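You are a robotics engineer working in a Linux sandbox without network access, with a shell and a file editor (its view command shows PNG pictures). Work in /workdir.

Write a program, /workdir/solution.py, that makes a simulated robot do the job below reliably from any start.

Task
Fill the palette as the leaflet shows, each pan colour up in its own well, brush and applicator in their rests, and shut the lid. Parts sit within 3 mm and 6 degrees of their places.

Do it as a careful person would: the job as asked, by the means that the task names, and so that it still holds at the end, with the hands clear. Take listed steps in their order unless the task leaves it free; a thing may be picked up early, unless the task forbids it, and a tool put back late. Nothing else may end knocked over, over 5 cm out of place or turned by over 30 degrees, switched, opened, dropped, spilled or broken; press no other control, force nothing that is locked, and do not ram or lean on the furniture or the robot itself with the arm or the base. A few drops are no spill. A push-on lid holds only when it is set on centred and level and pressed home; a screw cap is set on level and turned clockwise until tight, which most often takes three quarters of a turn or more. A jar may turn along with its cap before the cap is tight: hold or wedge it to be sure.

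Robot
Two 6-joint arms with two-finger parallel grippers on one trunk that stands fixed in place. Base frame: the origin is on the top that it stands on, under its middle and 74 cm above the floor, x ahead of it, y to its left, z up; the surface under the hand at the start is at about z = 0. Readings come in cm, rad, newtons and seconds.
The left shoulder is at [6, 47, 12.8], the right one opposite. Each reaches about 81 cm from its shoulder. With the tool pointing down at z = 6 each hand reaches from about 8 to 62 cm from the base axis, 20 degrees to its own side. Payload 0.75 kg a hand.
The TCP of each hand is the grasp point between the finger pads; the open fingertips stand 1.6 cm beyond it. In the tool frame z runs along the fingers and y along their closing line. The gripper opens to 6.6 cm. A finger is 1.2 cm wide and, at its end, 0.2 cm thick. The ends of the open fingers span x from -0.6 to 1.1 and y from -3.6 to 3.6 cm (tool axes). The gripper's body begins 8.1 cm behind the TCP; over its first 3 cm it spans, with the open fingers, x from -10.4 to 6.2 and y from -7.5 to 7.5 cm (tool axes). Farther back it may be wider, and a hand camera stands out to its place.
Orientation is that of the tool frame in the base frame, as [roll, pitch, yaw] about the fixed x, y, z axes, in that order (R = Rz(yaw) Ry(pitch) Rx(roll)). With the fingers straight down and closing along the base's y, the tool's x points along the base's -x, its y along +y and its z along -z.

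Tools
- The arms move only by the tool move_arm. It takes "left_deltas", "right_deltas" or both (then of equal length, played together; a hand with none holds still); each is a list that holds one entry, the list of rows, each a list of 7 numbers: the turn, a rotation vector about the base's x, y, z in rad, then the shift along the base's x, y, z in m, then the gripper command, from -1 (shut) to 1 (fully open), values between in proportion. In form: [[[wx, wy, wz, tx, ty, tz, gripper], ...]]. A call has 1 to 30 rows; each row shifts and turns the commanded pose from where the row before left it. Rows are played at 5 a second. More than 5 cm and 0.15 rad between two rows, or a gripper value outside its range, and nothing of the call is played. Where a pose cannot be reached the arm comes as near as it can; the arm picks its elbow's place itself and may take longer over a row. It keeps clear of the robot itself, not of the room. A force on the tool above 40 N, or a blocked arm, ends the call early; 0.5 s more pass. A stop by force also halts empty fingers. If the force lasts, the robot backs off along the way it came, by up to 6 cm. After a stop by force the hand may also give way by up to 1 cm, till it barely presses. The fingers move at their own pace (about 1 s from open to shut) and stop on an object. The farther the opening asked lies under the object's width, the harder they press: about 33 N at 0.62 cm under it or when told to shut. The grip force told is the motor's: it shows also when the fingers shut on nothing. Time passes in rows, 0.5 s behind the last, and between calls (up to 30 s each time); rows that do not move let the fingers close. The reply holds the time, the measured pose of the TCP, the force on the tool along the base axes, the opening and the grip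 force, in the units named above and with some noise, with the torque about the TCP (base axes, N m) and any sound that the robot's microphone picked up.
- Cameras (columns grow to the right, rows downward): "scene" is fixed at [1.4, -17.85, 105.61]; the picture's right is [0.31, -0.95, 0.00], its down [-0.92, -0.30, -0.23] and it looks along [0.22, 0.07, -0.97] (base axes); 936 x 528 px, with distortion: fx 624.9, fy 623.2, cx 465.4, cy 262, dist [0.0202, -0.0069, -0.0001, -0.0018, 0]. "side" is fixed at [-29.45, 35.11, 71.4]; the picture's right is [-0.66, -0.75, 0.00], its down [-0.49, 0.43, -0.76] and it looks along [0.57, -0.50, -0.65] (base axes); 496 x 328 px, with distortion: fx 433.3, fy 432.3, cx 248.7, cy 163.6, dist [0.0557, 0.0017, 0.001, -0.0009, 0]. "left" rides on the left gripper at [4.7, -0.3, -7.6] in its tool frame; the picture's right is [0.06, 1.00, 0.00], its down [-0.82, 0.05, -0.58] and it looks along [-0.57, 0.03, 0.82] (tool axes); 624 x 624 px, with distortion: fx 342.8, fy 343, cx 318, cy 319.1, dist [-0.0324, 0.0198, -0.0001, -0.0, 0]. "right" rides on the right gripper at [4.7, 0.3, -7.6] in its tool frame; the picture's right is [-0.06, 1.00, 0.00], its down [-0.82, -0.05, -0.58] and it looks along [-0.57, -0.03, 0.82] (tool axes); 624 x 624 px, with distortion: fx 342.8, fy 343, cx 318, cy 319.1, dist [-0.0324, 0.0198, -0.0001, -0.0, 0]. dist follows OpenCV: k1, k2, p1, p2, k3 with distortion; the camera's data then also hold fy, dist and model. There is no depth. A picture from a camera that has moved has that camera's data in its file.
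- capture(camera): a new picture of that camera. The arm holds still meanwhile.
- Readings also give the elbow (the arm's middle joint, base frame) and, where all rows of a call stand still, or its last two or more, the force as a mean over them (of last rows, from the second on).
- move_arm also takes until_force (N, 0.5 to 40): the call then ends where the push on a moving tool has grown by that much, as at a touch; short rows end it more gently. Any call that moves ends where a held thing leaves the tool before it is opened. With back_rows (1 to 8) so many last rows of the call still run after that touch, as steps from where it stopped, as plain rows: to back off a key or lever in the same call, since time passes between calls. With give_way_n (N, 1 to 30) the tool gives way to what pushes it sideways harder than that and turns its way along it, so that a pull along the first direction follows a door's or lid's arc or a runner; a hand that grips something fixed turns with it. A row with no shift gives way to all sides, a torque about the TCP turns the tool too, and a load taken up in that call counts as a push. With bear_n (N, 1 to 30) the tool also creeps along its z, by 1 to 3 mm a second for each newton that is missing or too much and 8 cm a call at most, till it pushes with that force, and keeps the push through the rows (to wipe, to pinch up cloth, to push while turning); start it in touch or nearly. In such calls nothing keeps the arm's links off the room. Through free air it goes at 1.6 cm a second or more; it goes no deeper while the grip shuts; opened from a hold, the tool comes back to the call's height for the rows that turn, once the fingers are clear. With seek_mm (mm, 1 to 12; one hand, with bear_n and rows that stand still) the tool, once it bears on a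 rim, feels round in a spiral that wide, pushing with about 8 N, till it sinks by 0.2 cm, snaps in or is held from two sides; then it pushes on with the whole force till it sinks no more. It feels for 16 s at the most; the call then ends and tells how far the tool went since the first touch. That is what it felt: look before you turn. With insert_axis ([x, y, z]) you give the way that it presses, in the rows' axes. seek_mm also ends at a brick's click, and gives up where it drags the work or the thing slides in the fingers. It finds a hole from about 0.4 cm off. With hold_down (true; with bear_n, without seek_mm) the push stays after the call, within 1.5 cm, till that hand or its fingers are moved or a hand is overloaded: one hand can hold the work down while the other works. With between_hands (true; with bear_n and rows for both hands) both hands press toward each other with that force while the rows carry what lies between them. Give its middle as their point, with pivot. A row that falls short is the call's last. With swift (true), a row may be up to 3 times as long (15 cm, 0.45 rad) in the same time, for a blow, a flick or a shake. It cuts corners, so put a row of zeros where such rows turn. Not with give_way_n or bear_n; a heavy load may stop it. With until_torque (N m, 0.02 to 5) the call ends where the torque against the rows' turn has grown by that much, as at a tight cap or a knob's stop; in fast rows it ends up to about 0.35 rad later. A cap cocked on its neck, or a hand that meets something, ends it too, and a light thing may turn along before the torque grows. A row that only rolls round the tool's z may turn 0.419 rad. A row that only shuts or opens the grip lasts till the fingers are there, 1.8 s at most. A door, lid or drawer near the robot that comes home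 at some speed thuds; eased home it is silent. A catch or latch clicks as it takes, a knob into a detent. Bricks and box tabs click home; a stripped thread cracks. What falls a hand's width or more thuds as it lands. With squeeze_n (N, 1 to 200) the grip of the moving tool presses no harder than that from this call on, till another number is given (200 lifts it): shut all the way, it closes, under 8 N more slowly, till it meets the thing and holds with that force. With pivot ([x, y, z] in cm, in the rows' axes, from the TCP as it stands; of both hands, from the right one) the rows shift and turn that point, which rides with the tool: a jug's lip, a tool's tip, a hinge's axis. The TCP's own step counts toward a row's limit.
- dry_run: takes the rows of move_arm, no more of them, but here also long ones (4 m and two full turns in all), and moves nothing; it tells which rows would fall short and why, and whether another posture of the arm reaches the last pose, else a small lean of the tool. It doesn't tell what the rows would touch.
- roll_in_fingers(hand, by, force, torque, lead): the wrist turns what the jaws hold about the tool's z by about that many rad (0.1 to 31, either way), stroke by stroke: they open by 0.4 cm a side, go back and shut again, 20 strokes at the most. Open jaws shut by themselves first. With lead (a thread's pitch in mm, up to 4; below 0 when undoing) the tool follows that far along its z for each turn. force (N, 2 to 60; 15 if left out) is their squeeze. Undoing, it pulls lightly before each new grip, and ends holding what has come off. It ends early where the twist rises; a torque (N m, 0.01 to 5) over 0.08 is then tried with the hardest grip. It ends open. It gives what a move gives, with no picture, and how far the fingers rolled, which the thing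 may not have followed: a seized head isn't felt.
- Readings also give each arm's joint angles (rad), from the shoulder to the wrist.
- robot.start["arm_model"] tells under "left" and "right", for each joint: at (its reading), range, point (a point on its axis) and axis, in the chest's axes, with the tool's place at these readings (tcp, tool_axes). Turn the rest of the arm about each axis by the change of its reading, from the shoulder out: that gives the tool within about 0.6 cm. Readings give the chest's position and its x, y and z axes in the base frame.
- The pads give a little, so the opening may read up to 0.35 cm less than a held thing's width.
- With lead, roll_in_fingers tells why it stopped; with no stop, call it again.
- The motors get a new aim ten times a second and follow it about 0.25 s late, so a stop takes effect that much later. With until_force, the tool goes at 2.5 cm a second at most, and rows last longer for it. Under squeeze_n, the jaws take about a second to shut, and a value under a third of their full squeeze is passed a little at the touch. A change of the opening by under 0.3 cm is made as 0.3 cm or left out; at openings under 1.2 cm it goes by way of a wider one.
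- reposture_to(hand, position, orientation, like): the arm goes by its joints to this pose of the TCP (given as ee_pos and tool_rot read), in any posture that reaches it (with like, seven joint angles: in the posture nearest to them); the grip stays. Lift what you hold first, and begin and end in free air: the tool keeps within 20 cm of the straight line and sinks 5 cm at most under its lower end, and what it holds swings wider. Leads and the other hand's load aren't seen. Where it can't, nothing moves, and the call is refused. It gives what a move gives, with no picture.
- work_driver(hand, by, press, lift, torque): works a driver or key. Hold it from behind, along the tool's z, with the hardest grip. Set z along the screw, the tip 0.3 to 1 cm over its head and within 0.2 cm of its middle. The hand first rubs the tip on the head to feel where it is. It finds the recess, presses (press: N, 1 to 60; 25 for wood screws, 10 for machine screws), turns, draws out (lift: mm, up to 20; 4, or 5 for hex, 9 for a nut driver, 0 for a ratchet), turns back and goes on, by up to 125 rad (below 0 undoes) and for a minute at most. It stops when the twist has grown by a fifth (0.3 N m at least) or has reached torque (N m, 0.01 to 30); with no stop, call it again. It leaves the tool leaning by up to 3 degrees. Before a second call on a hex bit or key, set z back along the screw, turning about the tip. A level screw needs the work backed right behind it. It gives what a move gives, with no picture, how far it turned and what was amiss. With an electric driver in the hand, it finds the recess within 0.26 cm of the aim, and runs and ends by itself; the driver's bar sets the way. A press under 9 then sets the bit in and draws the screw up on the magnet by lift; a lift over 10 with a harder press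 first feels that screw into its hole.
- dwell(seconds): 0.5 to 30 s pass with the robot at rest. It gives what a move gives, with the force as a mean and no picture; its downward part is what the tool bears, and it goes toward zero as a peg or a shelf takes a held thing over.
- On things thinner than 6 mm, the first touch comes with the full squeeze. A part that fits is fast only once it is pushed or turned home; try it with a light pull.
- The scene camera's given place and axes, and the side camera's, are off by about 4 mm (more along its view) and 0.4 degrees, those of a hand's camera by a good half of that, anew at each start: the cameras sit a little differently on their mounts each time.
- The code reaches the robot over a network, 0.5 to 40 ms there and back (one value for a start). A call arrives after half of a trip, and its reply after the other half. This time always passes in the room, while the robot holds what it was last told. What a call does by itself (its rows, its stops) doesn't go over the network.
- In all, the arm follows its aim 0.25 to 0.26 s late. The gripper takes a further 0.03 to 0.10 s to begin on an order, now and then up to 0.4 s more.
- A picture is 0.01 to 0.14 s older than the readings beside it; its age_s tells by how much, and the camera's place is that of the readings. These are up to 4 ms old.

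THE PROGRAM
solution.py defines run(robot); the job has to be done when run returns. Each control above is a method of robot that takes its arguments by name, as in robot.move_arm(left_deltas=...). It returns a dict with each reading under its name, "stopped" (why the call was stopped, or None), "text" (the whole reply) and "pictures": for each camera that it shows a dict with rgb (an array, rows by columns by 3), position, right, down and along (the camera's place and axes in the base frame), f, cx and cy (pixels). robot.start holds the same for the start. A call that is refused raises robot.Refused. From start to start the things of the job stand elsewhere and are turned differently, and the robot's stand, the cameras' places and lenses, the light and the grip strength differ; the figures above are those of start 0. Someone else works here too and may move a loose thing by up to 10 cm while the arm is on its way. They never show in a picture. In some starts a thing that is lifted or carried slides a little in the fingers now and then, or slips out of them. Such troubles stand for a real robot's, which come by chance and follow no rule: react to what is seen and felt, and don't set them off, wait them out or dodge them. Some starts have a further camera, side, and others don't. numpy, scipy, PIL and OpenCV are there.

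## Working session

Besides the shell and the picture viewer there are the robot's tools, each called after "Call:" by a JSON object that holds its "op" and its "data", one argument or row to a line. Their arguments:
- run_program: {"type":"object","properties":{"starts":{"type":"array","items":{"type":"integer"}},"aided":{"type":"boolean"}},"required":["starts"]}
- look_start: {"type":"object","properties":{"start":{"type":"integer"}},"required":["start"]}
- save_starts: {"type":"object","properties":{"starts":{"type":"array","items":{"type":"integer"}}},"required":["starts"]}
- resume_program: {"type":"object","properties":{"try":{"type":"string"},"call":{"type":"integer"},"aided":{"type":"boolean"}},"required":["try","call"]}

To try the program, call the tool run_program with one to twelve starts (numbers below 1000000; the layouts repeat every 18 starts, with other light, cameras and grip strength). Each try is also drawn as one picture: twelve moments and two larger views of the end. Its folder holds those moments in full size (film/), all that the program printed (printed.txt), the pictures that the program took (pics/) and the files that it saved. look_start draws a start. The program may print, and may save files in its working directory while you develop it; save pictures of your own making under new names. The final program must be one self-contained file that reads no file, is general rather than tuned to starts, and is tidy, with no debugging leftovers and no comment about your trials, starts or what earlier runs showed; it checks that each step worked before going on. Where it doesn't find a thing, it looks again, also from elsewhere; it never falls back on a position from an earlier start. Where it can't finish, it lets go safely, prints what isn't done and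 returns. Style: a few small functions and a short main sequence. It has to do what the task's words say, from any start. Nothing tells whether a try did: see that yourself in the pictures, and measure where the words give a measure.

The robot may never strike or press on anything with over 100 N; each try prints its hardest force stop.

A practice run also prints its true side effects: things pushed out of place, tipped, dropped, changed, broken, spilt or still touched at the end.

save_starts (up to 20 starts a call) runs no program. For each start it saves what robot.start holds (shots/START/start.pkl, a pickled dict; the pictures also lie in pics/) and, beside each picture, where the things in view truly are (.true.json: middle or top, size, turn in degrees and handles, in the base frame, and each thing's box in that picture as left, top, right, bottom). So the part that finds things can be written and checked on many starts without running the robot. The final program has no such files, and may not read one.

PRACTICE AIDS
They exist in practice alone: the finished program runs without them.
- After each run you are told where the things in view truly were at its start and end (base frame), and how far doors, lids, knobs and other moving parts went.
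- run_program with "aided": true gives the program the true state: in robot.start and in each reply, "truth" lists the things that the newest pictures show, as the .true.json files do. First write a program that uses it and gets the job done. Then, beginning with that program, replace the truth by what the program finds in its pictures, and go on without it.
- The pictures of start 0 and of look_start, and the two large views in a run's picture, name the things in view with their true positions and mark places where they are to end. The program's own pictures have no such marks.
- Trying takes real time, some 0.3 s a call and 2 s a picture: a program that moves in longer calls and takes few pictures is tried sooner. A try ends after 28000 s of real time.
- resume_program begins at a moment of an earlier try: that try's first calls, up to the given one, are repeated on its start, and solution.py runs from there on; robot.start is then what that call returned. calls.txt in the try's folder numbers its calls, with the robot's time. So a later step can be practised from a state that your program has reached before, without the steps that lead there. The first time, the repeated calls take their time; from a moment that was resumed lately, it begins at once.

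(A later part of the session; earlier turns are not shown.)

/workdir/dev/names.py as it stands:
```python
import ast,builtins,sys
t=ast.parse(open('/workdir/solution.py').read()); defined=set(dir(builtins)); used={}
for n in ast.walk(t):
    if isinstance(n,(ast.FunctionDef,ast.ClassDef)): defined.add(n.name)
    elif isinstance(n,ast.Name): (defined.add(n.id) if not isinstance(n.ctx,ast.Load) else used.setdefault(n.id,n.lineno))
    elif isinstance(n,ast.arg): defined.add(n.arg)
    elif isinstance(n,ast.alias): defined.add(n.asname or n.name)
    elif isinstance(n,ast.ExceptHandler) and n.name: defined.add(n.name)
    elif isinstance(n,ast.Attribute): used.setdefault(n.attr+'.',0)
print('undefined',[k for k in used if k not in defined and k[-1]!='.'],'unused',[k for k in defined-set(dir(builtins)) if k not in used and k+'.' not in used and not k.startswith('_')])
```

```bash
cd /workdir && sed -n 1250,1620p solution.py
```

```text
        part.lose(part.pose)
        raise Setback(f'the {part.name} was no longer where it had been')
    part.pose = fit.pose


def pick(bench, part, move):
    arm, width = move.arm, part.shape.width

    def way():
        return approach(part.pose @ move.start @ move.grasp)
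    arm.opening = width + PLAY
    travel(bench, arm, arm.joints(way()[0]))
    sight_part(arm, part, 1.5)
    arm.reach(way()[1:3])
    sight_part(arm, part, 0.4)
    arm.reach(way()[2])
    arm.reach(shift(0, 0, 0.6) @ way()[3], 0.15)
    arm.sink(way()[3][2, 3])
    if (arm.tool() - way()[3])[2, 3] < 0.7:
        arm.grip(0, squeeze_n=SQUEEZE)
    if not arm.holds(part):
        arm.grip(width + PLAY)
        arm.reach(way()[2::-1])
        part.lose(part.pose)
        raise Setback(f'the fingers missed the {part.name}')
    path, depth = way(), (inv(arm.tool()) @ part.pose)[:3, 3] * (1, 0, 1)
    arm.part, arm.hold = part, shift(*depth) @ turn(Y, move.tilt - np.pi)
    part.pose, part.seated = None, False
    arm.reach(path[2::-1])


def sight_load(arm, view):
    """Corrects where the part sits between the fingers, where it may have slid or tipped, and returns its corners."""
    part, bare = arm.part, View(view.picture, view.pose)
    if not arm.holds(part):
        raise Setback(f'the {part.name} is no longer in the hand')
    slack = [0.3, 0.03, 0.15, 0.005, 0.1 if part.askew or part.shape is STICK else 0.015, 0.005]
    held, slid = (fit_near(bare, part.shape.edges, arm.tool() @ arm.hold @ shift(0, 0, z), slack, 0.6) for z in (0, -0.45))
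    fit = slid if slid.support > held.support + 0.15 else held
    if fit.support > 0.55:
        arm.hold = inv(arm.tool()) @ fit.pose
    return corners_of(arm.tool() @ arm.hold, part.shape.half + 0.15)


def stirring(radius, phase):
    """A part's way into its place, in that place's frame: lightly pressed, it circles on the rim until it drops in."""
    rows = np.arange(-2, 28)
    angles, radii = phase + np.maximum(rows, 0) * np.pi / 6, radius * np.interp(rows, [24, 27], [1, 0])
    return shift(radii * np.cos(angles), radii * np.sin(angles), np.interp(rows, [-2, 0], [0.9, 0]))


def insert(bench, part, move):
    """Works the held part into its place, in wider circles while it stays too high, and returns how high it stays.

    It can go no lower than to where the fingertips are down on the walls.
    """
    arm = move.arm
    for attempt, radius in enumerate(np.array([0.55, 0.65, 0.8]) - 0.2 * (part.shape is STICK)):
        arm.reach(approach(bench.palette @ move.goal @ inv(arm.hold))[2 if attempt else 1:3])
        view = arm.look()
        bench.move_palette(fit_palette(bench, view.behind([sight_load(arm, view)]), FINE))
        place, phase = bench.palette @ move.goal, (0.25 + attempt / 2 + sum(other.seated for other in bench.parts)) * np.pi
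        arm.trace(place @ stirring(radius, phase) @ inv(arm.hold))
        arm.reach(shift(0, 0, -0.25) @ place @ inv(arm.hold), 0.15)
        tool = inv(place) @ arm.tool()
        tips = apply(tool, finger(arm.gap, 1, 0)[0])[:, 2].min() + part.shape.seat
        height = min((tool @ arm.hold)[2, 3], tips - WALL + 0.05)
        if height < 0.1:
            break
    return height


def put(bench, part, move):
    """Leaves the held part at the move's goal, unless it turns out to be held at another tilt than was planned for."""
    arm = move.arm

    def way():
        return approach(bench.palette @ move.goal @ inv(arm.hold))
    travel(bench, arm, arm.joints(way()[0]))
    view = arm.look()
    load = sight_load(arm, view)
    if abs(np.clip(tilt_of(arm.hold), TILTS[0], TILTS[-1]) - move.tilt) > 8 * DEG:
        return
    if move.home:
        bench.move_palette(fit_palette(bench, view.behind([load]), ROUGH))
        height = insert(bench, part, move)
    else:
        arm.reach(way()[1:3])
        arm.reach(shift(0, 0, -0.15) @ way()[3], 0.1)
    arm.reach(arm.tool(), 0.2)
    retreat = approach(arm.tool())
    part.leave(bench.palette @ move.goal)
    part.askew, arm.part = move.home, None
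    arm.grip(part.shape.width + PLAY)
    arm.reach(retreat[2], 0.2)
    if move.home:
        check_seat(bench, arm.look(), part, height)
    arm.reach(retreat[1::-1])
    if move.home and not part.seated:
        raise Setback(f'the {part.name} does not sit in its place')


def check_seat(bench, view, part, height):
    """Decides whether a part has gone in: one that is left on a wall stayed high, or shows off its place."""
    with suppress(Setback):
        place = inv(bench.palette) @ part.pose
        bench.move_palette(fit_palette(bench, view.behind([corners_of(part.pose, part.shape.half + 0.3)]), FINE))
        part.pose = bench.palette @ place
    near, far = (fit_near(view, part.shape.upper_edges, part.pose, [0.3, 0.3, 0.05, 0.01, 0.01, 0.05], reach)
                 for reach in (0.15, 0.8))
    fit = far if far.support > near.support + 0.1 else near
    if fit.support < 0.35:
        return part.lose(part.pose)
    off = np.abs(inv(part.pose) @ fit.pose)[:2, 3] / (1 + 0.1 * part.setbacks)
    part.seated = height < 0.16 + 0.06 * part.setbacks and all(off < (0.48, 0.28))
    if not part.seated:
        part.pose = shift(0, 0, part.pose[2, 3] + 0.15) @ flattened(fit.pose)


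def inspect(bench, parts):
    """For each part, up to three close views from different sides that show all of it, and its place in each."""
    sightings, seen = {part: [] for part in parts}, []
    for _ in range(10):
        due = sorted((part for part in parts if len(sightings[part]) < 3), key=lambda part: len(sightings[part]))
        if not due:
            break
        points = np.array([part.pose[:3, 3] for part in due])
        with suppress(Setback):
            arm, view = look_at(bench, points[norm(points - points[0], axis=1) < 12], bench.arms, 14, seen)
            seen.append(arm.tool())
            bench.move_palette(fit_palette(bench, view, ROUGH))
            mask = view.behind(bench.screens()).open_sight()
            for part in parts:
                if sample(mask, view.project(corners_of(part.pose, part.shape.half))[None]).all():
                    sightings[part].append((view, part.pose))
    return sightings


def lies_level(part, sightings):
    """Whether, in all views together, a pan's top edges fit well, and better level in its well than cocked on a wall.

    The edges of the black and the grey pan are faint against the dark wells.
    """
    near, faint = np.linspace(-0.12, 0.12, 9), part.name in ('black', 'grey')
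    sides = turn(Z, np.arange(0, 360, 90 if part.shape is SQUARE else 30) * DEG)[:, None]
    cocked = sides @ shift(*grid(np.arange(0.05, 0.7, 0.03), near[1:-1], [0.3]).T) @ turn(Y, -12.3 * DEG)
    as_level, as_cocked = (np.mean([sharpness(view, part.shape.top_edges, place @ poses) for view, place in sightings], 0).max()
                           for poses in (shift(*grid(near, near, [0]).T), cocked.reshape(-1, 4, 4)))
    return as_level * (1 + 0.007 * part.setbacks) > (max(as_cocked / 1.07, 0.55) if faint else max(as_cocked / 1.01, 0.63))


def shows_in_place(part, sightings):
    """Whether at least half of the views show the part's colour, even all over a pan's top, and its outline."""
    def shows(view, place):
        ring = view.project(apply(place, part.shape.top_edges[None, :, 0] * (0.8, 0.8, 1)))
        tone = tones(sample(view.rgb, ring)[0], view.white)
        even = part.shape is STICK or np.mean(unlikeness(tone, np.median(tone, 0)) < 1) > 0.65
        return (even and shows_colour(view, place, part, 1)
                and fit_near(view, part.shape.upper_edges, place, [0.1, 0.1, 0.02, 0.01, 0.01, 0.03], 0.15).support > 0.5)
    return sum(shows(*sighting) for sighting in sightings) >= max(len(sightings) / 2, 1)


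def lies_home(bench, part):
    """Whether a pan that went missing near its own well lies level in it."""
    home = bench.palette @ part.home
    if part.shape is STICK or all(norm(place - home[:2, 3]) > 4 for place in part.losses):
        return False
    part.seated, part.pose, part.faces = True, home, 'up'
    sightings = inspect(bench, [part])[part]
    if not (len(sightings) > 1 and shows_in_place(part, sightings) and lies_level(part, sightings)):
        part.seated, part.pose = False, None
    return part.seated


def check_places(bench):
    """Checks that all parts show in their places, and that no pan is cocked."""
    for part, sightings in inspect(bench, bench.parts).items():
        if not shows_in_place(part, sightings):
            part.lose(part.pose)
        elif part.shape is not STICK and len(sightings) > 1 and not lies_level(part, sightings):
            part.seated, part.pose = False, shift(0, 0, 0.15) @ part.pose
        part.setbacks += not part.seated
    if not all(part.seated for part in bench.parts):
        raise Setback(f'not in place: {[part.name for part in bench.parts if not part.seated]}')


def lid_contact(angle):
    """Where the shut fingertips are, in the palette's frame, when they touch the lid from outside at that angle.

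    They ride with the lid, just short of its free edge.
    """
    lid = HINGE @ turn(X, -angle)
    if angle > 80 * DEG:
        return (lid @ shift(0, -LID_LENGTH, LID_DEPTH))[1:3, 3] + (0.9, -1.2)
    return (lid @ shift(0, -12.4 - np.sin(angle), LID_DEPTH + 0.3 * np.sin(angle)))[1:3, 3]


def push_lid(bench, angle):
    """Pushes the lid from outside with the shut fingers until it stands at that angle."""
    contacts = np.array([lid_contact(at) for at in np.linspace(bench.lid_angle, angle, 16)])
    away = np.array([np.sin(bench.lid_angle), max(np.cos(bench.lid_angle), 0)])
    start = contacts[0] + 2.2 * away
    end = contacts[-1] + (2 * np.sin(angle), 0.5)
    points = np.vstack([start + (0, 7), start, contacts, end, end + (0, 7)])
    stances = grid([0, -4, 4, -8, 8], np.arange(12) * 30 * DEG, np.array([0, -20, 20]) * DEG)
    along, yaw, tilt = stances.T[..., None]
    paths = bench.palette @ shift(along, *points.T) @ turn(Z, yaw) @ turn(Y, np.pi - tilt) @ shift(-TIP_X, 0, -TIP)
    things = bench.tall_things(2)
    costs = [effort(bench, arm, paths[:, ::2], 0, things[:-1]) + effort(bench, arm, paths[:, :2], 0, things[-1:])
             + np.abs(stances[:, 0]) / 4 + 4 * np.abs(stances[:, 2]) + np.abs(np.cos(stances[:, 1])) / 2 for arm in bench.arms]
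    who, best = np.unravel_index(np.argmin(costs), np.shape(costs))
    if not np.isfinite(costs[who][best]):
        raise Setback('no arm reaches the lid')
    arm, path = bench.arms[who], paths[best]
    arm.opening = 0
    travel(bench, arm, arm.joints(path[0]))
    arm.reach(path[1])
    arm.reach(path[2:-3], 0.3)
    arm.reach(path[-3], 0.08)
    for depth in (0.7, 1.1, 1.5, 1.9) if angle == 0 else ():
        arm.reach(shift(0, 0, -depth) @ path[-3], 0.015)
        if norm(arm.reply[arm.side + '_wrist_force']) > 9:
            break
    height = (inv(bench.palette) @ arm.tool() @ shift(TIP_X, 0, TIP))[2, 3]
    bench.lid_angle = angle
    arm.reach(path[-2:])
    return height


# ---------------------------------------------------------------- the job

@contextmanager
def working_on(part):
    try:
        yield
    except Setback:
        part.setbacks += 1
        raise


def make_room(bench, waiting):
    """Pushes the open lid more upright where that gives the hands better room for the waiting parts."""
    now, costs = bench.lid_angle, {}
    for bench.lid_angle in [now, *np.arange(now - 12 * DEG, 84 * DEG, -10 * DEG)]:
        costs[bench.lid_angle] = 2 * (bench.lid_angle < now) + sum(min(Move(bench, part).cost, 30) for part in waiting)
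    bench.lid_angle, best = now, min(costs, key=costs.get)
    if best < now:
        push_lid(bench, best)


def next_part(bench, waiting):
    """The part to attend to: one in a hand, one that is missing or astray on the palette, or one that is easy to take.

    A part that has given much more trouble than others waits for them.
    """
    waiting = [part for part in waiting if part.setbacks < 4 + min(other.setbacks for other in waiting)]
    for part in [arm.part for arm in bench.arms if arm.part] + [part for part in waiting if part.pose is None]:
        return part
    for part in sorted(waiting, key=lambda part: bench.floor_at(part.pose) < FLOOR):
        if bench.floor_at(part.pose) > FLOOR or taking(bench, part).min() < 5 and Move(bench, part).cost < 11:
            return part
    make_room(bench, waiting)
    return min(waiting, key=lambda part: Move(bench, part).cost)


def locate(bench, part):
    """Finds a part. If it is hard to get at, the table round it counts as clear though the scene may not show that."""
    if not lies_home(bench, part):
        search(bench, part)
        if part.setbacks > 1:
            bench.room = np.maximum(bench.room, 4 - map_distance(flattened(part.pose), part.shape.half))


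def advance(bench, part):
    """Brings a part home, or one move nearer to it."""
    move = Move(bench, part)
    if not np.isfinite(move.cost):
        if part.setbacks > 2 and part.pose is not None:
            part.lose(part.pose)
        part.pose = None
        raise Setback(f'no way was found to take the {part.name} to its place')
    part.blame[bench.arms.index(move.arm)] += min(part.setbacks, 3) * np.exp(-2 * np.abs(TILTS - move.tilt))
    if not move.arm.part:
        pick(bench, part, move)
    put(bench, part, move)


def fill(bench):
    for _ in range(80):
        waiting = [part for part in bench.parts if not part.seated]
        if not waiting:
            return check_places(bench)
        part = next_part(bench, waiting)
        with working_on(part):
            (locate if bench.misses(part) else advance)(bench, part)
    raise Setback('the parts have been moved too often')


def shut(bench):
    height = push_lid(bench, 0)
    survey(bench)
    if bench.lid_angle > 0 or height > 4.2:
        raise Setback('the lid is not shut')


def recover(bench):
    """Frees an arm that was stopped, notes where a part was dropped, and looks at the table anew."""
    for arm in bench.arms:
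        last = arm.tool()
        arm.regain()
        if arm.part and not arm.holds(arm.part):
            arm.part.lose(last)
            arm.part = None
    survey(bench)


def let_go(bench):
    """Leaves what a hand still holds on a free spot of the table, and takes the arms aside."""
    recover(bench)
    for arm in bench.arms:
        if arm.part:
            poses, free = free_spots(bench, arm.part, [arm])
            ways = approach(poses[free] @ inv(arm.hold))
            way = ways[effort(bench, arm, ways, FULL_GAP, bench.obstacles(arm.part)).argmin()]
            travel(bench, arm, arm.joints(way[0]))
            arm.reach(way[1:])
            arm.grip(FULL_GAP)
            arm.part = None
            arm.reach(way[2::-1])
    survey(bench)


def run(robot):
    bench = Bench(robot)
    steps, troubles = [calibrate, study_leaflet, fill, shut], (Setback, robot.Refused, ValueError, cv2.error)
    for _ in range(30):
        try:
            recover(bench)
            while steps:
                steps[0](bench)
                steps.pop(0)
            return
        except troubles as trouble:
            print(trouble)
    with suppress(*troubles):
        let_go(bench)
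    print('Not done:', ', '.join([f'placing the {part.name}' for part in bench.parts if not part.seated] + ['shutting the lid']))
```

```bash
cd /workdir && tail -c 200 src/i_move.py | cat -A | tail -3; printf '\n\n' >> src/i_move.py; dev/build && grep -n -B3 -- '- handling' solution.py
```

```text
            return$
    del part.losses[:-1]$
    raise Setback(f'the {part.name} was not found')$
1747 solution.py
1239-    raise Setback(f'the {part.name} was not found')
1240-
1241-
1242:# ---------------------------------------------------------------- handling
```

Call:
{"op": "run_program", "data": {
  "starts": [85,86,87,88,89,90,91,92],
  "aided": true
}}

```text
start 85: the program ran to its end; ended at 714 s after 381 calls; force stops 0; side effects: none; picture: runs/034_start85/film.png
truly, at the start (base frame, cm): cream colour palette middle [28.8, -8.4, 1.2], turned 166.0 degrees; square colour pan middle [36.6, -29.8, 0.7], turned -11.0 degrees; square colour pan middle [31.0, 8.3, 1.1], turned -90.0 degrees; square colour pan middle [31.3, -30.8, 0.7], turned -68.0 degrees; square colour pan middle [31.0, 20.7, 1.1], turned -90.0 degrees; square colour pan middle [40.0, 8.3, 1.1], turned -90.0 degrees; square colour pan middle [36.4, -40.2, 1.1], turned 113.0 degrees; square colour pan middle [29.6, -44.4, 1.1], turned 92.0 degrees; square colour pan middle [40.0, 20.7, 1.1], turned -90.0 degrees; square colour pan middle [31.0, 14.5, 1.1], turned -90.0 degrees; square colour pan middle [40.0, -51.0, 1.1], turned -90.0 degrees; round blusher pan middle [31.0, -51.0, 1.1], turned -90.0 degrees; round blusher pan middle [40.0, 14.5, 1.1], turned -90.0 degrees; lip brush middle [24.0, -44.8, 1.4], turned -90.0 degrees; sponge applicator middle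 [24.1, 14.5, 1.4], turned -90.0 degrees; palette lid middle [25.9, -20.3, 7.7], turned to 118.7 degrees (shut 0.0, open 120.0)
truly, at the end (base frame, cm): cream colour palette middle [28.8, -8.0, 1.2], turned 165.0 degrees; square colour pan middle [39.2, -15.4, 1.7], turned 165.0 degrees; square colour pan middle [34.8, -14.3, 1.7], turned 75.0 degrees; square colour pan middle [30.3, -13.1, 1.7], turned 75.0 degrees; square colour pan middle [25.8, -11.9, 1.7], turned 75.0 degrees; square colour pan middle [21.4, -10.7, 1.7], turned 165.0 degrees; square colour pan middle [40.4, -10.8, 1.7], turned -105.0 degrees; square colour pan middle [36.0, -9.6, 1.7], turned 75.0 degrees; square colour pan middle [31.5, -8.4, 1.7], turned 75.0 degrees; square colour pan middle [27.1, -7.3, 1.7], turned -15.0 degrees; square colour pan middle [22.7, -6.1, 1.7], turned -105.0 degrees; round blusher pan middle [16.3, -9.5, 1.7], turned -101.0 degrees; round blusher pan middle [17.6, -4.3, 1.7], turned 116.0 degrees; lip brush middle [36.9, -4.9, 2.0], turned -15.0 degrees; sponge applicator middle [23.2, -1.4, 2.0], turned -15.0 degrees; folded pyjama top middle [32.5, 42.2, 3.1], turned -90.0 degrees
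truly, parts that move: palette lid turns from 0 (shut) to 120 (open) degrees: 118.7 at the start, -0 to 120 on the way, -0 at the end

start 86: the program ran to its end; ended at 797 s after 416 calls; force stops 0; side effects: none; picture: runs/034_start86/film.png
truly, at the start (base frame, cm): cream colour palette middle [26.9, -8.9, 1.2], turned -174.0 degrees; square colour pan middle [30.5, -44.6, 1.1], turned -89.0 degrees; square colour pan middle [30.7, 9.5, 1.1], turned -88.0 degrees; square colour pan middle [37.4, -37.6, 1.1], turned -6.0 degrees; square colour pan middle [30.2, 21.9, 1.1], turned -88.0 degrees; square colour pan middle [39.7, 9.9, 1.1], turned -88.0 degrees; square colour pan middle [36.0, -45.2, 1.1], turned 167.0 degrees; square colour pan middle [32.0, -39.5, 1.1], turned -113.0 degrees; square colour pan middle [39.2, 22.3, 1.1], turned -88.0 degrees; square colour pan middle [30.4, 15.7, 1.1], turned -88.0 degrees; square colour pan middle [39.6, -50.7, 1.1], turned -89.0 degrees; round blusher pan middle [30.6, -50.8, 1.1], turned -89.0 degrees; round blusher pan middle [39.4, 16.1, 1.1], turned -88.0 degrees; lip brush middle [23.5, -44.7, 1.4], turned -89.0 degrees; sponge applicator middle [23.5, 15.4, 1.4], turned -88.0 degrees; palette lid middle [28.1, -21.1, 7.7], turned to 118.7 degrees (shut 0.0, open 120.0)
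truly, at the end (base frame, cm): cream colour palette middle [26.3, -8.6, 1.2], turned -175.0 degrees; square colour pan middle [38.7, -12.1, 1.7], turned 5.0 degrees; square colour pan middle [34.1, -12.5, 1.7], turned 95.0 degrees; square colour pan middle [29.5, -12.8, 1.7], turned -175.0 degrees; square colour pan middle [24.9, -13.2, 1.7], turned 95.0 degrees; square colour pan middle [20.3, -13.5, 1.7], turned 95.0 degrees; square colour pan middle [38.3, -7.3, 1.7], turned 5.0 degrees; square colour pan middle [33.7, -7.7, 1.7], turned -85.0 degrees; square colour pan middle [29.1, -8.1, 1.7], turned 95.0 degrees; square colour pan middle [24.5, -8.4, 1.7], turned 4.0 degrees; square colour pan middle [19.9, -8.8, 1.7], turned -85.0 degrees; round blusher pan middle [15.0, -14.1, 1.7], turned -50.0 degrees; round blusher pan middle [14.6, -8.8, 1.7], turned 93.0 degrees; lip brush middle [32.8, -3.0, 2.0], turned 5.0 degrees; sponge applicator middle [18.8, -4.2, 2.0], turned 4.0 degrees; folded pyjama top middle [32.5, 42.2, 3.1], turned -90.0 degrees
truly, parts that move: palette lid turns from 0 (shut) to 120 (open) degrees: 118.7 at the start, -0 to 120 on the way, -0 at the end
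the blue was no longer where it had been
not in place: ['grey']

start 87: the program ran to its end; ended at 708 s after 386 calls; force stops 0; side effects: none; picture: runs/034_start87/film.png
truly, at the start (base frame, cm): cream colour palette middle [34.2, -19.9, 1.2], turned -86.0 degrees; square colour pan middle [30.4, -45.8, 1.1], turned 30.0 degrees; square colour pan middle [31.1, 4.3, 1.1], turned -93.0 degrees; square colour pan middle [45.5, -46.9, 1.1], turned -95.0 degrees; square colour pan middle [31.7, 16.7, 1.1], turned -93.0 degrees; square colour pan middle [40.1, 3.8, 1.1], turned -93.0 degrees; square colour pan middle [41.1, -48.3, 1.1], turned -91.0 degrees; square colour pan middle [21.1, -32.9, 0.7], turned -134.0 degrees; square colour pan middle [40.7, 16.2, 1.1], turned -93.0 degrees; square colour pan middle [31.4, 10.5, 1.1], turned -93.0 degrees; square colour pan middle [41.0, -54.5, 1.1], turned -91.0 degrees; round blusher pan middle [32.0, -54.4, 1.1], turned -91.0 degrees; round blusher pan middle [40.4, 10.0, 1.1], turned -93.0 degrees; lip brush middle [25.1, -48.1, 1.4], turned -91.0 degrees; sponge applicator middle [24.5, 10.8, 1.4], turned -93.0 degrees; folded pyjama top middle [32.5, 37.2, 3.1], turned -90.0 degrees
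truly, at the end (base frame, cm): cream colour palette middle [34.5, -19.3, 1.2], turned -87.0 degrees; square colour pan middle [38.3, -7.0, 1.7], turned -177.0 degrees; square colour pan middle [38.6, -11.7, 1.7], turned -87.0 degrees; square colour pan middle [38.8, -16.3, 1.7], turned 93.0 degrees; square colour pan middle [39.0, -20.9, 1.7], turned -177.0 degrees; square colour pan middle [39.3, -25.4, 1.7], turned -87.0 degrees; square colour pan middle [33.5, -7.4, 1.7], turned 93.0 degrees; square colour pan middle [33.8, -11.9, 1.7], turned 3.0 degrees; square colour pan middle [34.1, -16.5, 1.7], turned 93.0 degrees; square colour pan middle [34.3, -21.1, 1.7], turned 3.0 degrees; square colour pan middle [34.5, -25.7, 1.7], turned 3.0 degrees; round blusher pan middle [39.7, -30.7, 1.7], turned -2.0 degrees; round blusher pan middle [34.4, -31.0, 1.7], turned -70.0 degrees; lip brush middle [29.1, -12.4, 2.0], turned 93.0 degrees; sponge applicator middle [29.9, -26.6, 2.0], turned -87.0 degrees; folded pyjama top middle [32.5, 37.2, 3.1], turned -90.0 degrees
truly, parts that move: palette lid turns from 0 (shut) to 120 (open) degrees: 118.4 at the start, -0 to 120 on the way, -0 at the end
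the teal was no longer where it had been

start 88: the program ran to its end; ended at 747 s after 385 calls; force stops 0; side effects: none; picture: runs/034_start88/film.png
truly, at the start (base frame, cm): cream colour palette middle [27.3, -11.2, 1.2], turned -167.0 degrees; square colour pan middle [31.4, -45.2, 1.1], turned -90.0 degrees; square colour pan middle [31.8, 7.9, 1.1], turned -83.0 degrees; square colour pan middle [40.4, -39.1, 1.1], turned -90.0 degrees; square colour pan middle [30.2, 20.2, 1.1], turned -83.0 degrees; square colour pan middle [40.7, 9.0, 1.1], turned -83.0 degrees; square colour pan middle [40.4, -45.3, 1.1], turned -90.0 degrees; square colour pan middle [24.0, -28.9, 0.7], turned 73.0 degrees; square colour pan middle [39.2, 21.3, 1.1], turned -83.0 degrees; square colour pan middle [31.0, 14.0, 1.1], turned -83.0 degrees; square colour pan middle [40.4, -51.5, 1.1], turned -90.0 degrees; round blusher pan middle [31.4, -51.4, 1.1], turned -90.0 degrees; round blusher pan middle [39.9, 15.2, 1.1], turned -83.0 degrees; lip brush middle [24.5, -45.2, 1.4], turned -90.0 degrees; sponge applicator middle [24.1, 13.2, 1.4], turned -83.0 degrees; left pan tray middle [33.5, 14.3, 0.9], turned -83.0 degrees
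truly, at the end (base frame, cm): cream colour palette middle [27.2, -10.2, 1.2], turned -169.0 degrees; square colour pan middle [39.9, -12.3, 1.7], turned 11.0 degrees; square colour pan middle [35.3, -13.2, 1.7], turned 101.0 degrees; square colour pan middle [30.8, -14.1, 1.7], turned 101.0 degrees; square colour pan middle [26.4, -15.0, 1.7], turned -169.0 degrees; square colour pan middle [21.9, -15.9, 1.7], turned -169.0 degrees; square colour pan middle [39.0, -7.6, 1.7], turned 11.0 degrees; square colour pan middle [34.5, -8.4, 1.7], turned -79.0 degrees; square colour pan middle [29.9, -9.4, 1.7], turned 101.0 degrees; square colour pan middle [25.4, -10.3, 1.7], turned 11.0 degrees; square colour pan middle [20.9, -11.1, 1.7], turned -79.0 degrees; round blusher pan middle [16.6, -17.0, 1.7], turned -92.0 degrees; round blusher pan middle [15.6, -11.8, 1.7], turned 121.0 degrees; lip brush middle [33.3, -3.9, 2.0], turned -169.0 degrees; sponge applicator middle [19.3, -6.7, 2.0], turned 11.0 degrees; folded pyjama top middle [32.5, 42.2, 3.1], turned -90.0 degrees
truly, parts that move: palette lid turns from 0 (shut) to 120 (open) degrees: 118.7 at the start, -0 to 120 on the way, -0 at the end

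start 89: the program ran to its end; ended at 814 s after 458 calls; force stops 0; side effects: none; picture: runs/034_start89/film.png
truly, at the start (base frame, cm): cream colour palette middle [27.8, -21.3, 1.2], turned 10.0 degrees; square colour pan middle [31.0, -44.5, 1.1], turned -90.0 degrees; square colour pan middle [30.5, 9.1, 1.1], turned -87.0 degrees; square colour pan middle [36.4, -41.9, 1.1], turned -114.0 degrees; square colour pan middle [29.7, 21.5, 1.1], turned -87.0 degrees; square colour pan middle [39.5, 9.6, 1.1], turned -87.0 degrees; square colour pan middle [43.6, -43.9, 1.1], turned -18.0 degrees; square colour pan middle [28.2, -37.4, 1.1], turned -144.0 degrees; square colour pan middle [38.7, 22.0, 1.1], turned -87.0 degrees; square colour pan middle [30.1, 15.3, 1.1], turned -87.0 degrees; square colour pan middle [40.0, -50.7, 1.1], turned -90.0 degrees; round blusher pan middle [31.0, -50.7, 1.1], turned -90.0 degrees; round blusher pan middle [39.1, 15.8, 1.1], turned -87.0 degrees; lip brush middle [24.1, -44.5, 1.4], turned -90.0 degrees; sponge applicator middle [23.2, 14.9, 1.4], turned -87.0 degrees; folded pyjama top middle [32.5, 42.2, 3.1], turned -90.0 degrees
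truly, at the end (base frame, cm): cream colour palette middle [27.1, -21.0, 1.2], turned 9.0 degrees; square colour pan middle [14.5, -18.5, 1.7], turned -171.0 degrees; square colour pan middle [19.1, -17.8, 1.7], turned 9.0 degrees; square colour pan middle [23.6, -17.0, 1.7], turned 9.0 degrees; square colour pan middle [28.2, -16.3, 1.7], turned 9.0 degrees; square colour pan middle [32.7, -15.6, 1.7], turned 99.0 degrees; square colour pan middle [15.3, -23.2, 1.7], turned -81.0 degrees; square colour pan middle [19.8, -22.5, 1.7], turned -171.0 degrees; square colour pan middle [24.4, -21.7, 1.7], turned -81.0 degrees; square colour pan middle [28.9, -21.0, 1.7], turned -81.0 degrees; square colour pan middle [33.5, -20.2, 1.7], turned -81.0 degrees; round blusher pan middle [37.9, -14.6, 1.7], turned 141.0 degrees; round blusher pan middle [38.8, -19.8, 1.7], turned 100.0 degrees; lip brush middle [21.1, -27.0, 2.0], turned -171.0 degrees; sponge applicator middle [34.9, -24.8, 2.0], turned -171.0 degrees; folded pyjama top middle [32.5, 42.2, 3.1], turned -90.0 degrees
truly, parts that move: palette lid turns from 0 (shut) to 120 (open) degrees: 118.7 at the start, -0 to 120 on the way, -0 at the end
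the cream does not sit in its place

start 90: the program ran to its end; ended at 918 s after 491 calls; force stops 0; side effects: none; picture: runs/034_start90/film.png
truly, at the start (base frame, cm): cream colour palette middle [25.5, -12.2, 1.2], turned 8.0 degrees; square colour pan middle [34.3, -44.6, 1.1], turned 129.0 degrees; square colour pan middle [30.2, 9.7, 1.1], turned -88.0 degrees; square colour pan middle [39.9, -40.2, 1.1], turned -5.0 degrees; square colour pan middle [29.8, 22.1, 1.1], turned -88.0 degrees; square colour pan middle [39.2, 10.0, 1.1], turned -88.0 degrees; square colour pan middle [23.5, -30.6, 0.7], turned 30.0 degrees; square colour pan middle [28.8, -30.8, 0.7], turned -47.0 degrees; square colour pan middle [38.8, 22.4, 1.1], turned -88.0 degrees; square colour pan middle [30.0, 15.9, 1.1], turned -88.0 degrees; square colour pan middle [40.5, -51.3, 1.1], turned -91.0 degrees; round blusher pan middle [31.5, -51.1, 1.1], turned -91.0 degrees; round blusher pan middle [39.0, 16.2, 1.1], turned -88.0 degrees; lip brush middle [24.6, -44.7, 1.4], turned -91.0 degrees; sponge applicator middle [23.0, 15.7, 1.4], turned -88.0 degrees; palette lid middle [23.8, 0.0, 7.7], turned to 118.7 degrees (shut 0.0, open 120.0)
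truly, at the end (base frame, cm): cream colour palette middle [25.4, -12.3, 1.2], turned 8.0 degrees; square colour pan middle [12.8, -9.6, 1.7], turned -82.0 degrees; square colour pan middle [17.4, -8.9, 1.7], turned -172.0 degrees; square colour pan middle [22.0, -8.3, 1.7], turned 98.0 degrees; square colour pan middle [26.5, -7.7, 1.7], turned -172.0 degrees; square colour pan middle [31.1, -7.0, 1.7], turned -172.0 degrees; square colour pan middle [13.6, -14.3, 1.7], turned -82.0 degrees; square colour pan middle [18.1, -13.7, 1.7], turned -81.0 degrees; square colour pan middle [22.7, -13.1, 1.7], turned 98.0 degrees; square colour pan middle [27.2, -12.4, 1.7], turned -172.0 degrees; square colour pan middle [31.7, -11.8, 1.7], turned 98.0 degrees; round blusher pan middle [36.3, -6.2, 1.7], turned 115.0 degrees; round blusher pan middle [37.0, -11.4, 1.7], turned -3.0 degrees; lip brush middle [19.1, -18.2, 2.0], turned -172.0 degrees; sponge applicator middle [33.1, -16.3, 2.0], turned -172.0 degrees; folded pyjama top middle [32.5, 42.2, 3.1], turned -90.0 degrees
truly, parts that move: palette lid turns from 0 (shut) to 120 (open) degrees: 118.7 at the start, -0 to 120 on the way, -0 at the end
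the orange does not sit in its place
the palette was not where it was expected

start 91: the program ran to its end; ended at 787 s after 424 calls; force stops 0; side effects: none; picture: runs/034_start91/film.png
truly, at the start (base frame, cm): cream colour palette middle [26.4, -16.6, 1.2], turned -175.0 degrees; square colour pan middle [32.7, -41.6, 1.1], turned -45.0 degrees; square colour pan middle [30.9, 8.4, 1.1], turned -90.0 degrees; square colour pan middle [40.0, -38.3, 1.1], turned -90.0 degrees; square colour pan middle [30.8, 20.8, 1.1], turned -90.0 degrees; square colour pan middle [39.9, 8.5, 1.1], turned -90.0 degrees; square colour pan middle [40.0, -44.5, 1.1], turned -90.0 degrees; square colour pan middle [27.8, -36.9, 1.1], turned -90.0 degrees; square colour pan middle [39.8, 20.9, 1.1], turned -90.0 degrees; square colour pan middle [30.8, 14.6, 1.1], turned -90.0 degrees; square colour pan middle [40.0, -50.7, 1.1], turned -90.0 degrees; round blusher pan middle [31.0, -50.7, 1.1], turned -90.0 degrees; round blusher pan middle [39.8, 14.7, 1.1], turned -90.0 degrees; lip brush middle [24.1, -44.5, 1.4], turned -90.0 degrees; sponge applicator middle [23.9, 14.5, 1.4], turned -90.0 degrees; palette lid middle [27.4, -28.9, 7.7], turned to 118.7 degrees (shut 0.0, open 120.0)
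truly, at the end (base frame, cm): cream colour palette middle [25.8, -17.8, 1.2], turned -174.0 degrees; square colour pan middle [38.2, -21.0, 1.7], turned 96.0 degrees; square colour pan middle [33.6, -21.4, 1.7], turned 96.0 degrees; square colour pan middle [29.0, -21.9, 1.7], turned 96.0 degrees; square colour pan middle [24.5, -22.4, 1.7], turned 96.0 degrees; square colour pan middle [19.9, -22.8, 1.7], turned 96.0 degrees; square colour pan middle [37.7, -16.2, 1.7], turned 6.0 degrees; square colour pan middle [33.1, -16.7, 1.7], turned 96.0 degrees; square colour pan middle [28.5, -17.1, 1.7], turned 96.0 degrees; square colour pan middle [24.0, -17.6, 1.7], turned 6.0 degrees; square colour pan middle [19.4, -18.0, 1.7], turned 6.0 degrees; round blusher pan middle [14.6, -23.5, 1.7], turned -5.0 degrees; round blusher pan middle [14.0, -18.2, 1.7], turned 159.0 degrees; lip brush middle [32.3, -12.1, 2.0], turned 6.0 degrees; sponge applicator middle [18.2, -13.4, 2.0], turned -174.0 degrees; folded pyjama top middle [32.5, 42.2, 3.1], turned -90.0 degrees
truly, parts that move: palette lid turns from 0 (shut) to 120 (open) degrees: 118.7 at the start, -0 to 120 on the way, -0 at the end
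the teal does not sit in its place

start 92: the program ran to its end; ended at 703 s after 367 calls; force stops 0; side effects: none; picture: runs/034_start92/film.png
truly, at the start (base frame, cm): cream colour palette middle [23.2, -8.6, 1.2], turned -161.0 degrees; square colour pan middle [32.1, -39.7, 1.1], turned -13.0 degrees; square colour pan middle [29.6, 15.1, 1.1], turned -94.0 degrees; square colour pan middle [42.1, -33.5, 1.1], turned 131.0 degrees; square colour pan middle [30.5, 27.5, 1.1], turned -94.0 degrees; square colour pan middle [38.6, 14.5, 1.1], turned -94.0 degrees; square colour pan middle [39.2, -38.8, 1.1], turned -90.0 degrees; square colour pan middle [31.3, -32.7, 1.1], turned 46.0 degrees; square colour pan middle [39.5, 26.8, 1.1], turned -94.0 degrees; square colour pan middle [30.1, 21.3, 1.1], turned -94.0 degrees; square colour pan middle [39.2, -45.0, 1.1], turned -90.0 degrees; round blusher pan middle [30.2, -45.0, 1.1], turned -90.0 degrees; round blusher pan middle [39.1, 20.6, 1.1], turned -94.0 degrees; lip brush middle [23.3, -38.8, 1.4], turned -90.0 degrees; sponge applicator middle [23.2, 21.9, 1.4], turned -94.0 degrees; palette lid middle [27.3, -20.2, 7.7], turned to 118.7 degrees (shut 0.0, open 120.0)
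truly, at the end (base frame, cm): cream colour palette middle [23.0, -8.2, 1.2], turned -160.0 degrees; square colour pan middle [35.8, -8.4, 1.7], turned -160.0 degrees; square colour pan middle [31.4, -10.0, 1.7], turned 20.0 degrees; square colour pan middle [27.2, -11.4, 1.7], turned 19.0 degrees; square colour pan middle [22.8, -13.0, 1.7], turned 110.0 degrees; square colour pan middle [18.5, -14.5, 1.7], turned 110.0 degrees; square colour pan middle [34.2, -3.9, 1.7], turned 20.0 degrees; square colour pan middle [29.9, -5.4, 1.7], turned -160.0 degrees; square colour pan middle [25.5, -7.0, 1.7], turned 110.0 degrees; square colour pan middle [21.2, -8.5, 1.7], turned 20.0 degrees; square colour pan middle [16.9, -10.0, 1.7], turned -70.0 degrees; round blusher pan middle [13.6, -16.4, 1.7], turned -33.0 degrees; round blusher pan middle [11.7, -11.4, 1.7], turned 140.0 degrees; lip brush middle [27.8, -1.2, 2.0], turned -160.0 degrees; sponge applicator middle [14.7, -5.9, 2.0], turned 20.0 degrees; folded pyjama top middle [32.5, 47.2, 3.1], turned -90.0 degrees
truly, parts that move: palette lid turns from 0 (shut) to 120 (open) degrees: 118.7 at the start, -0 to 120 on the way, -0 at the end
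```

View /workdir/runs/034_start90/film.png

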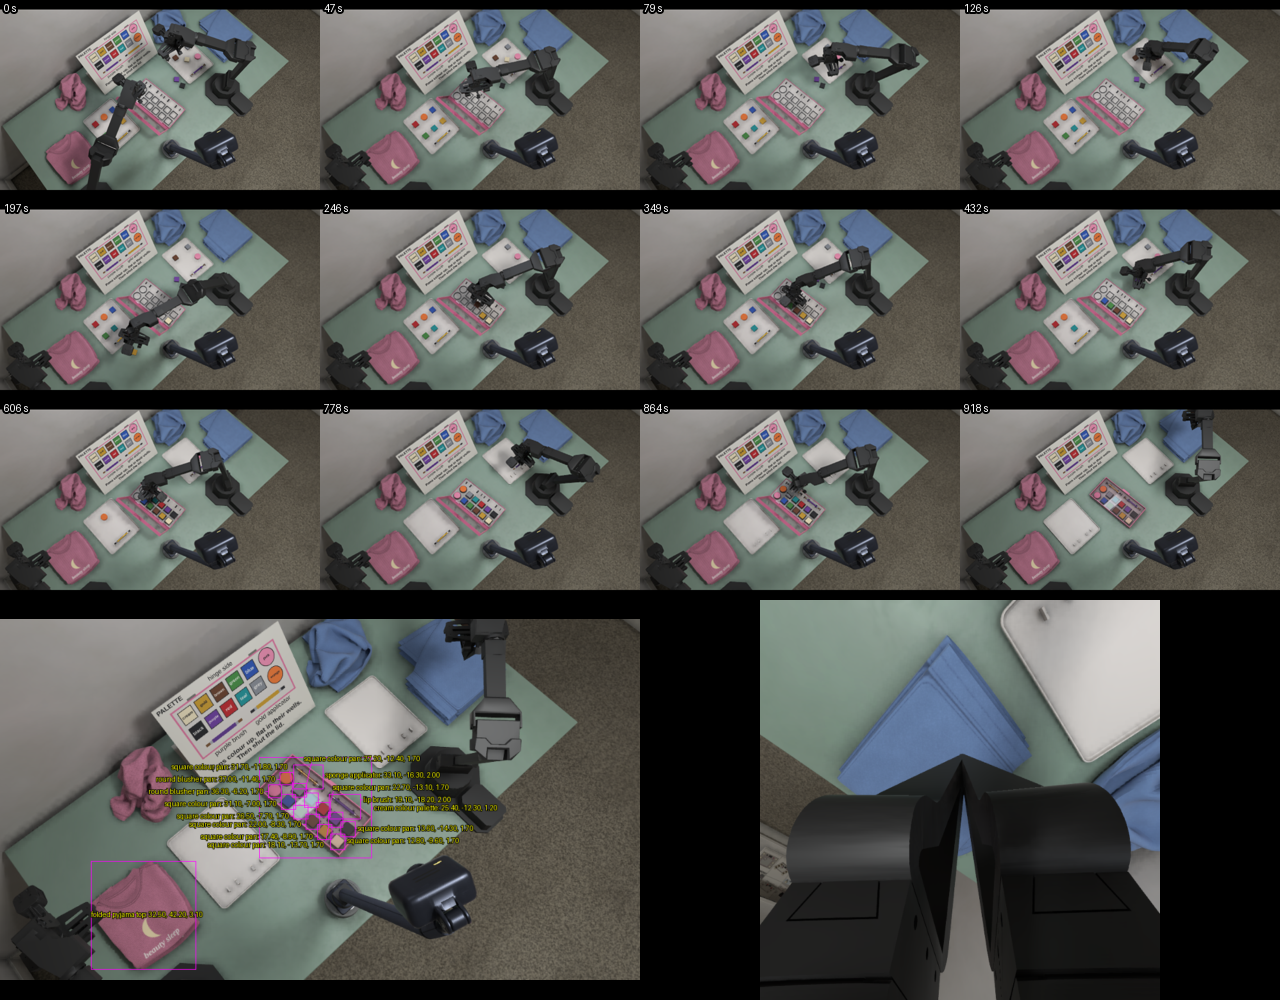

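```bash
cd /workdir && dev/build final && python dev/names.py && awk 'length>130{print FILENAME": "FNR": "length}' solution.py; grep -n -i -E 'truth|debug|open\(|pickle|start [0-9]|trial|TODO' solution.py; cat dev/sum.py | head -60; cat runs/034_start90/printed.txt
```

```text
1598 solution.py
undefined [] unused ['run']
import sys,re
for r in sys.argv[1:]:
    print('==',r); line=''
    for l in open(f'/workdir/runs/{r}/note.txt'):
        l=l.rstrip(); w=l.split()
        if 'MOVE' in l: print(line); line=f"{w[0]} {w[3]} {w[4][0]}{w[6]} c{w[8]}"+(' relay' if w[9]!='home' else '')
        elif 'stirred' in l: line+=' z'+l.split(']')[0].split()[-1].lstrip('[')
        elif 'SEAT' in l: line+=f" |{w[0]} {w[5]} {w[6][0]} "+re.sub(r'\s+',' ',l.split(w[6])[1]).replace(' mine','').replace('[ ','[')
        elif 'SETBACK' in l and w[2] in('pick','put','search','survey','push_lid','calibrate','check_filling'): line+=' !'+l.split('SETBACK')[1][:42]
        elif any(k in l for k in('lid pushed','filling ok',' end ','!!','Error')): line+=f' <{" ".join(w[2:])[:70]}>'
    print(line)
the orange does not sit in its place
the palette was not where it was expected
```

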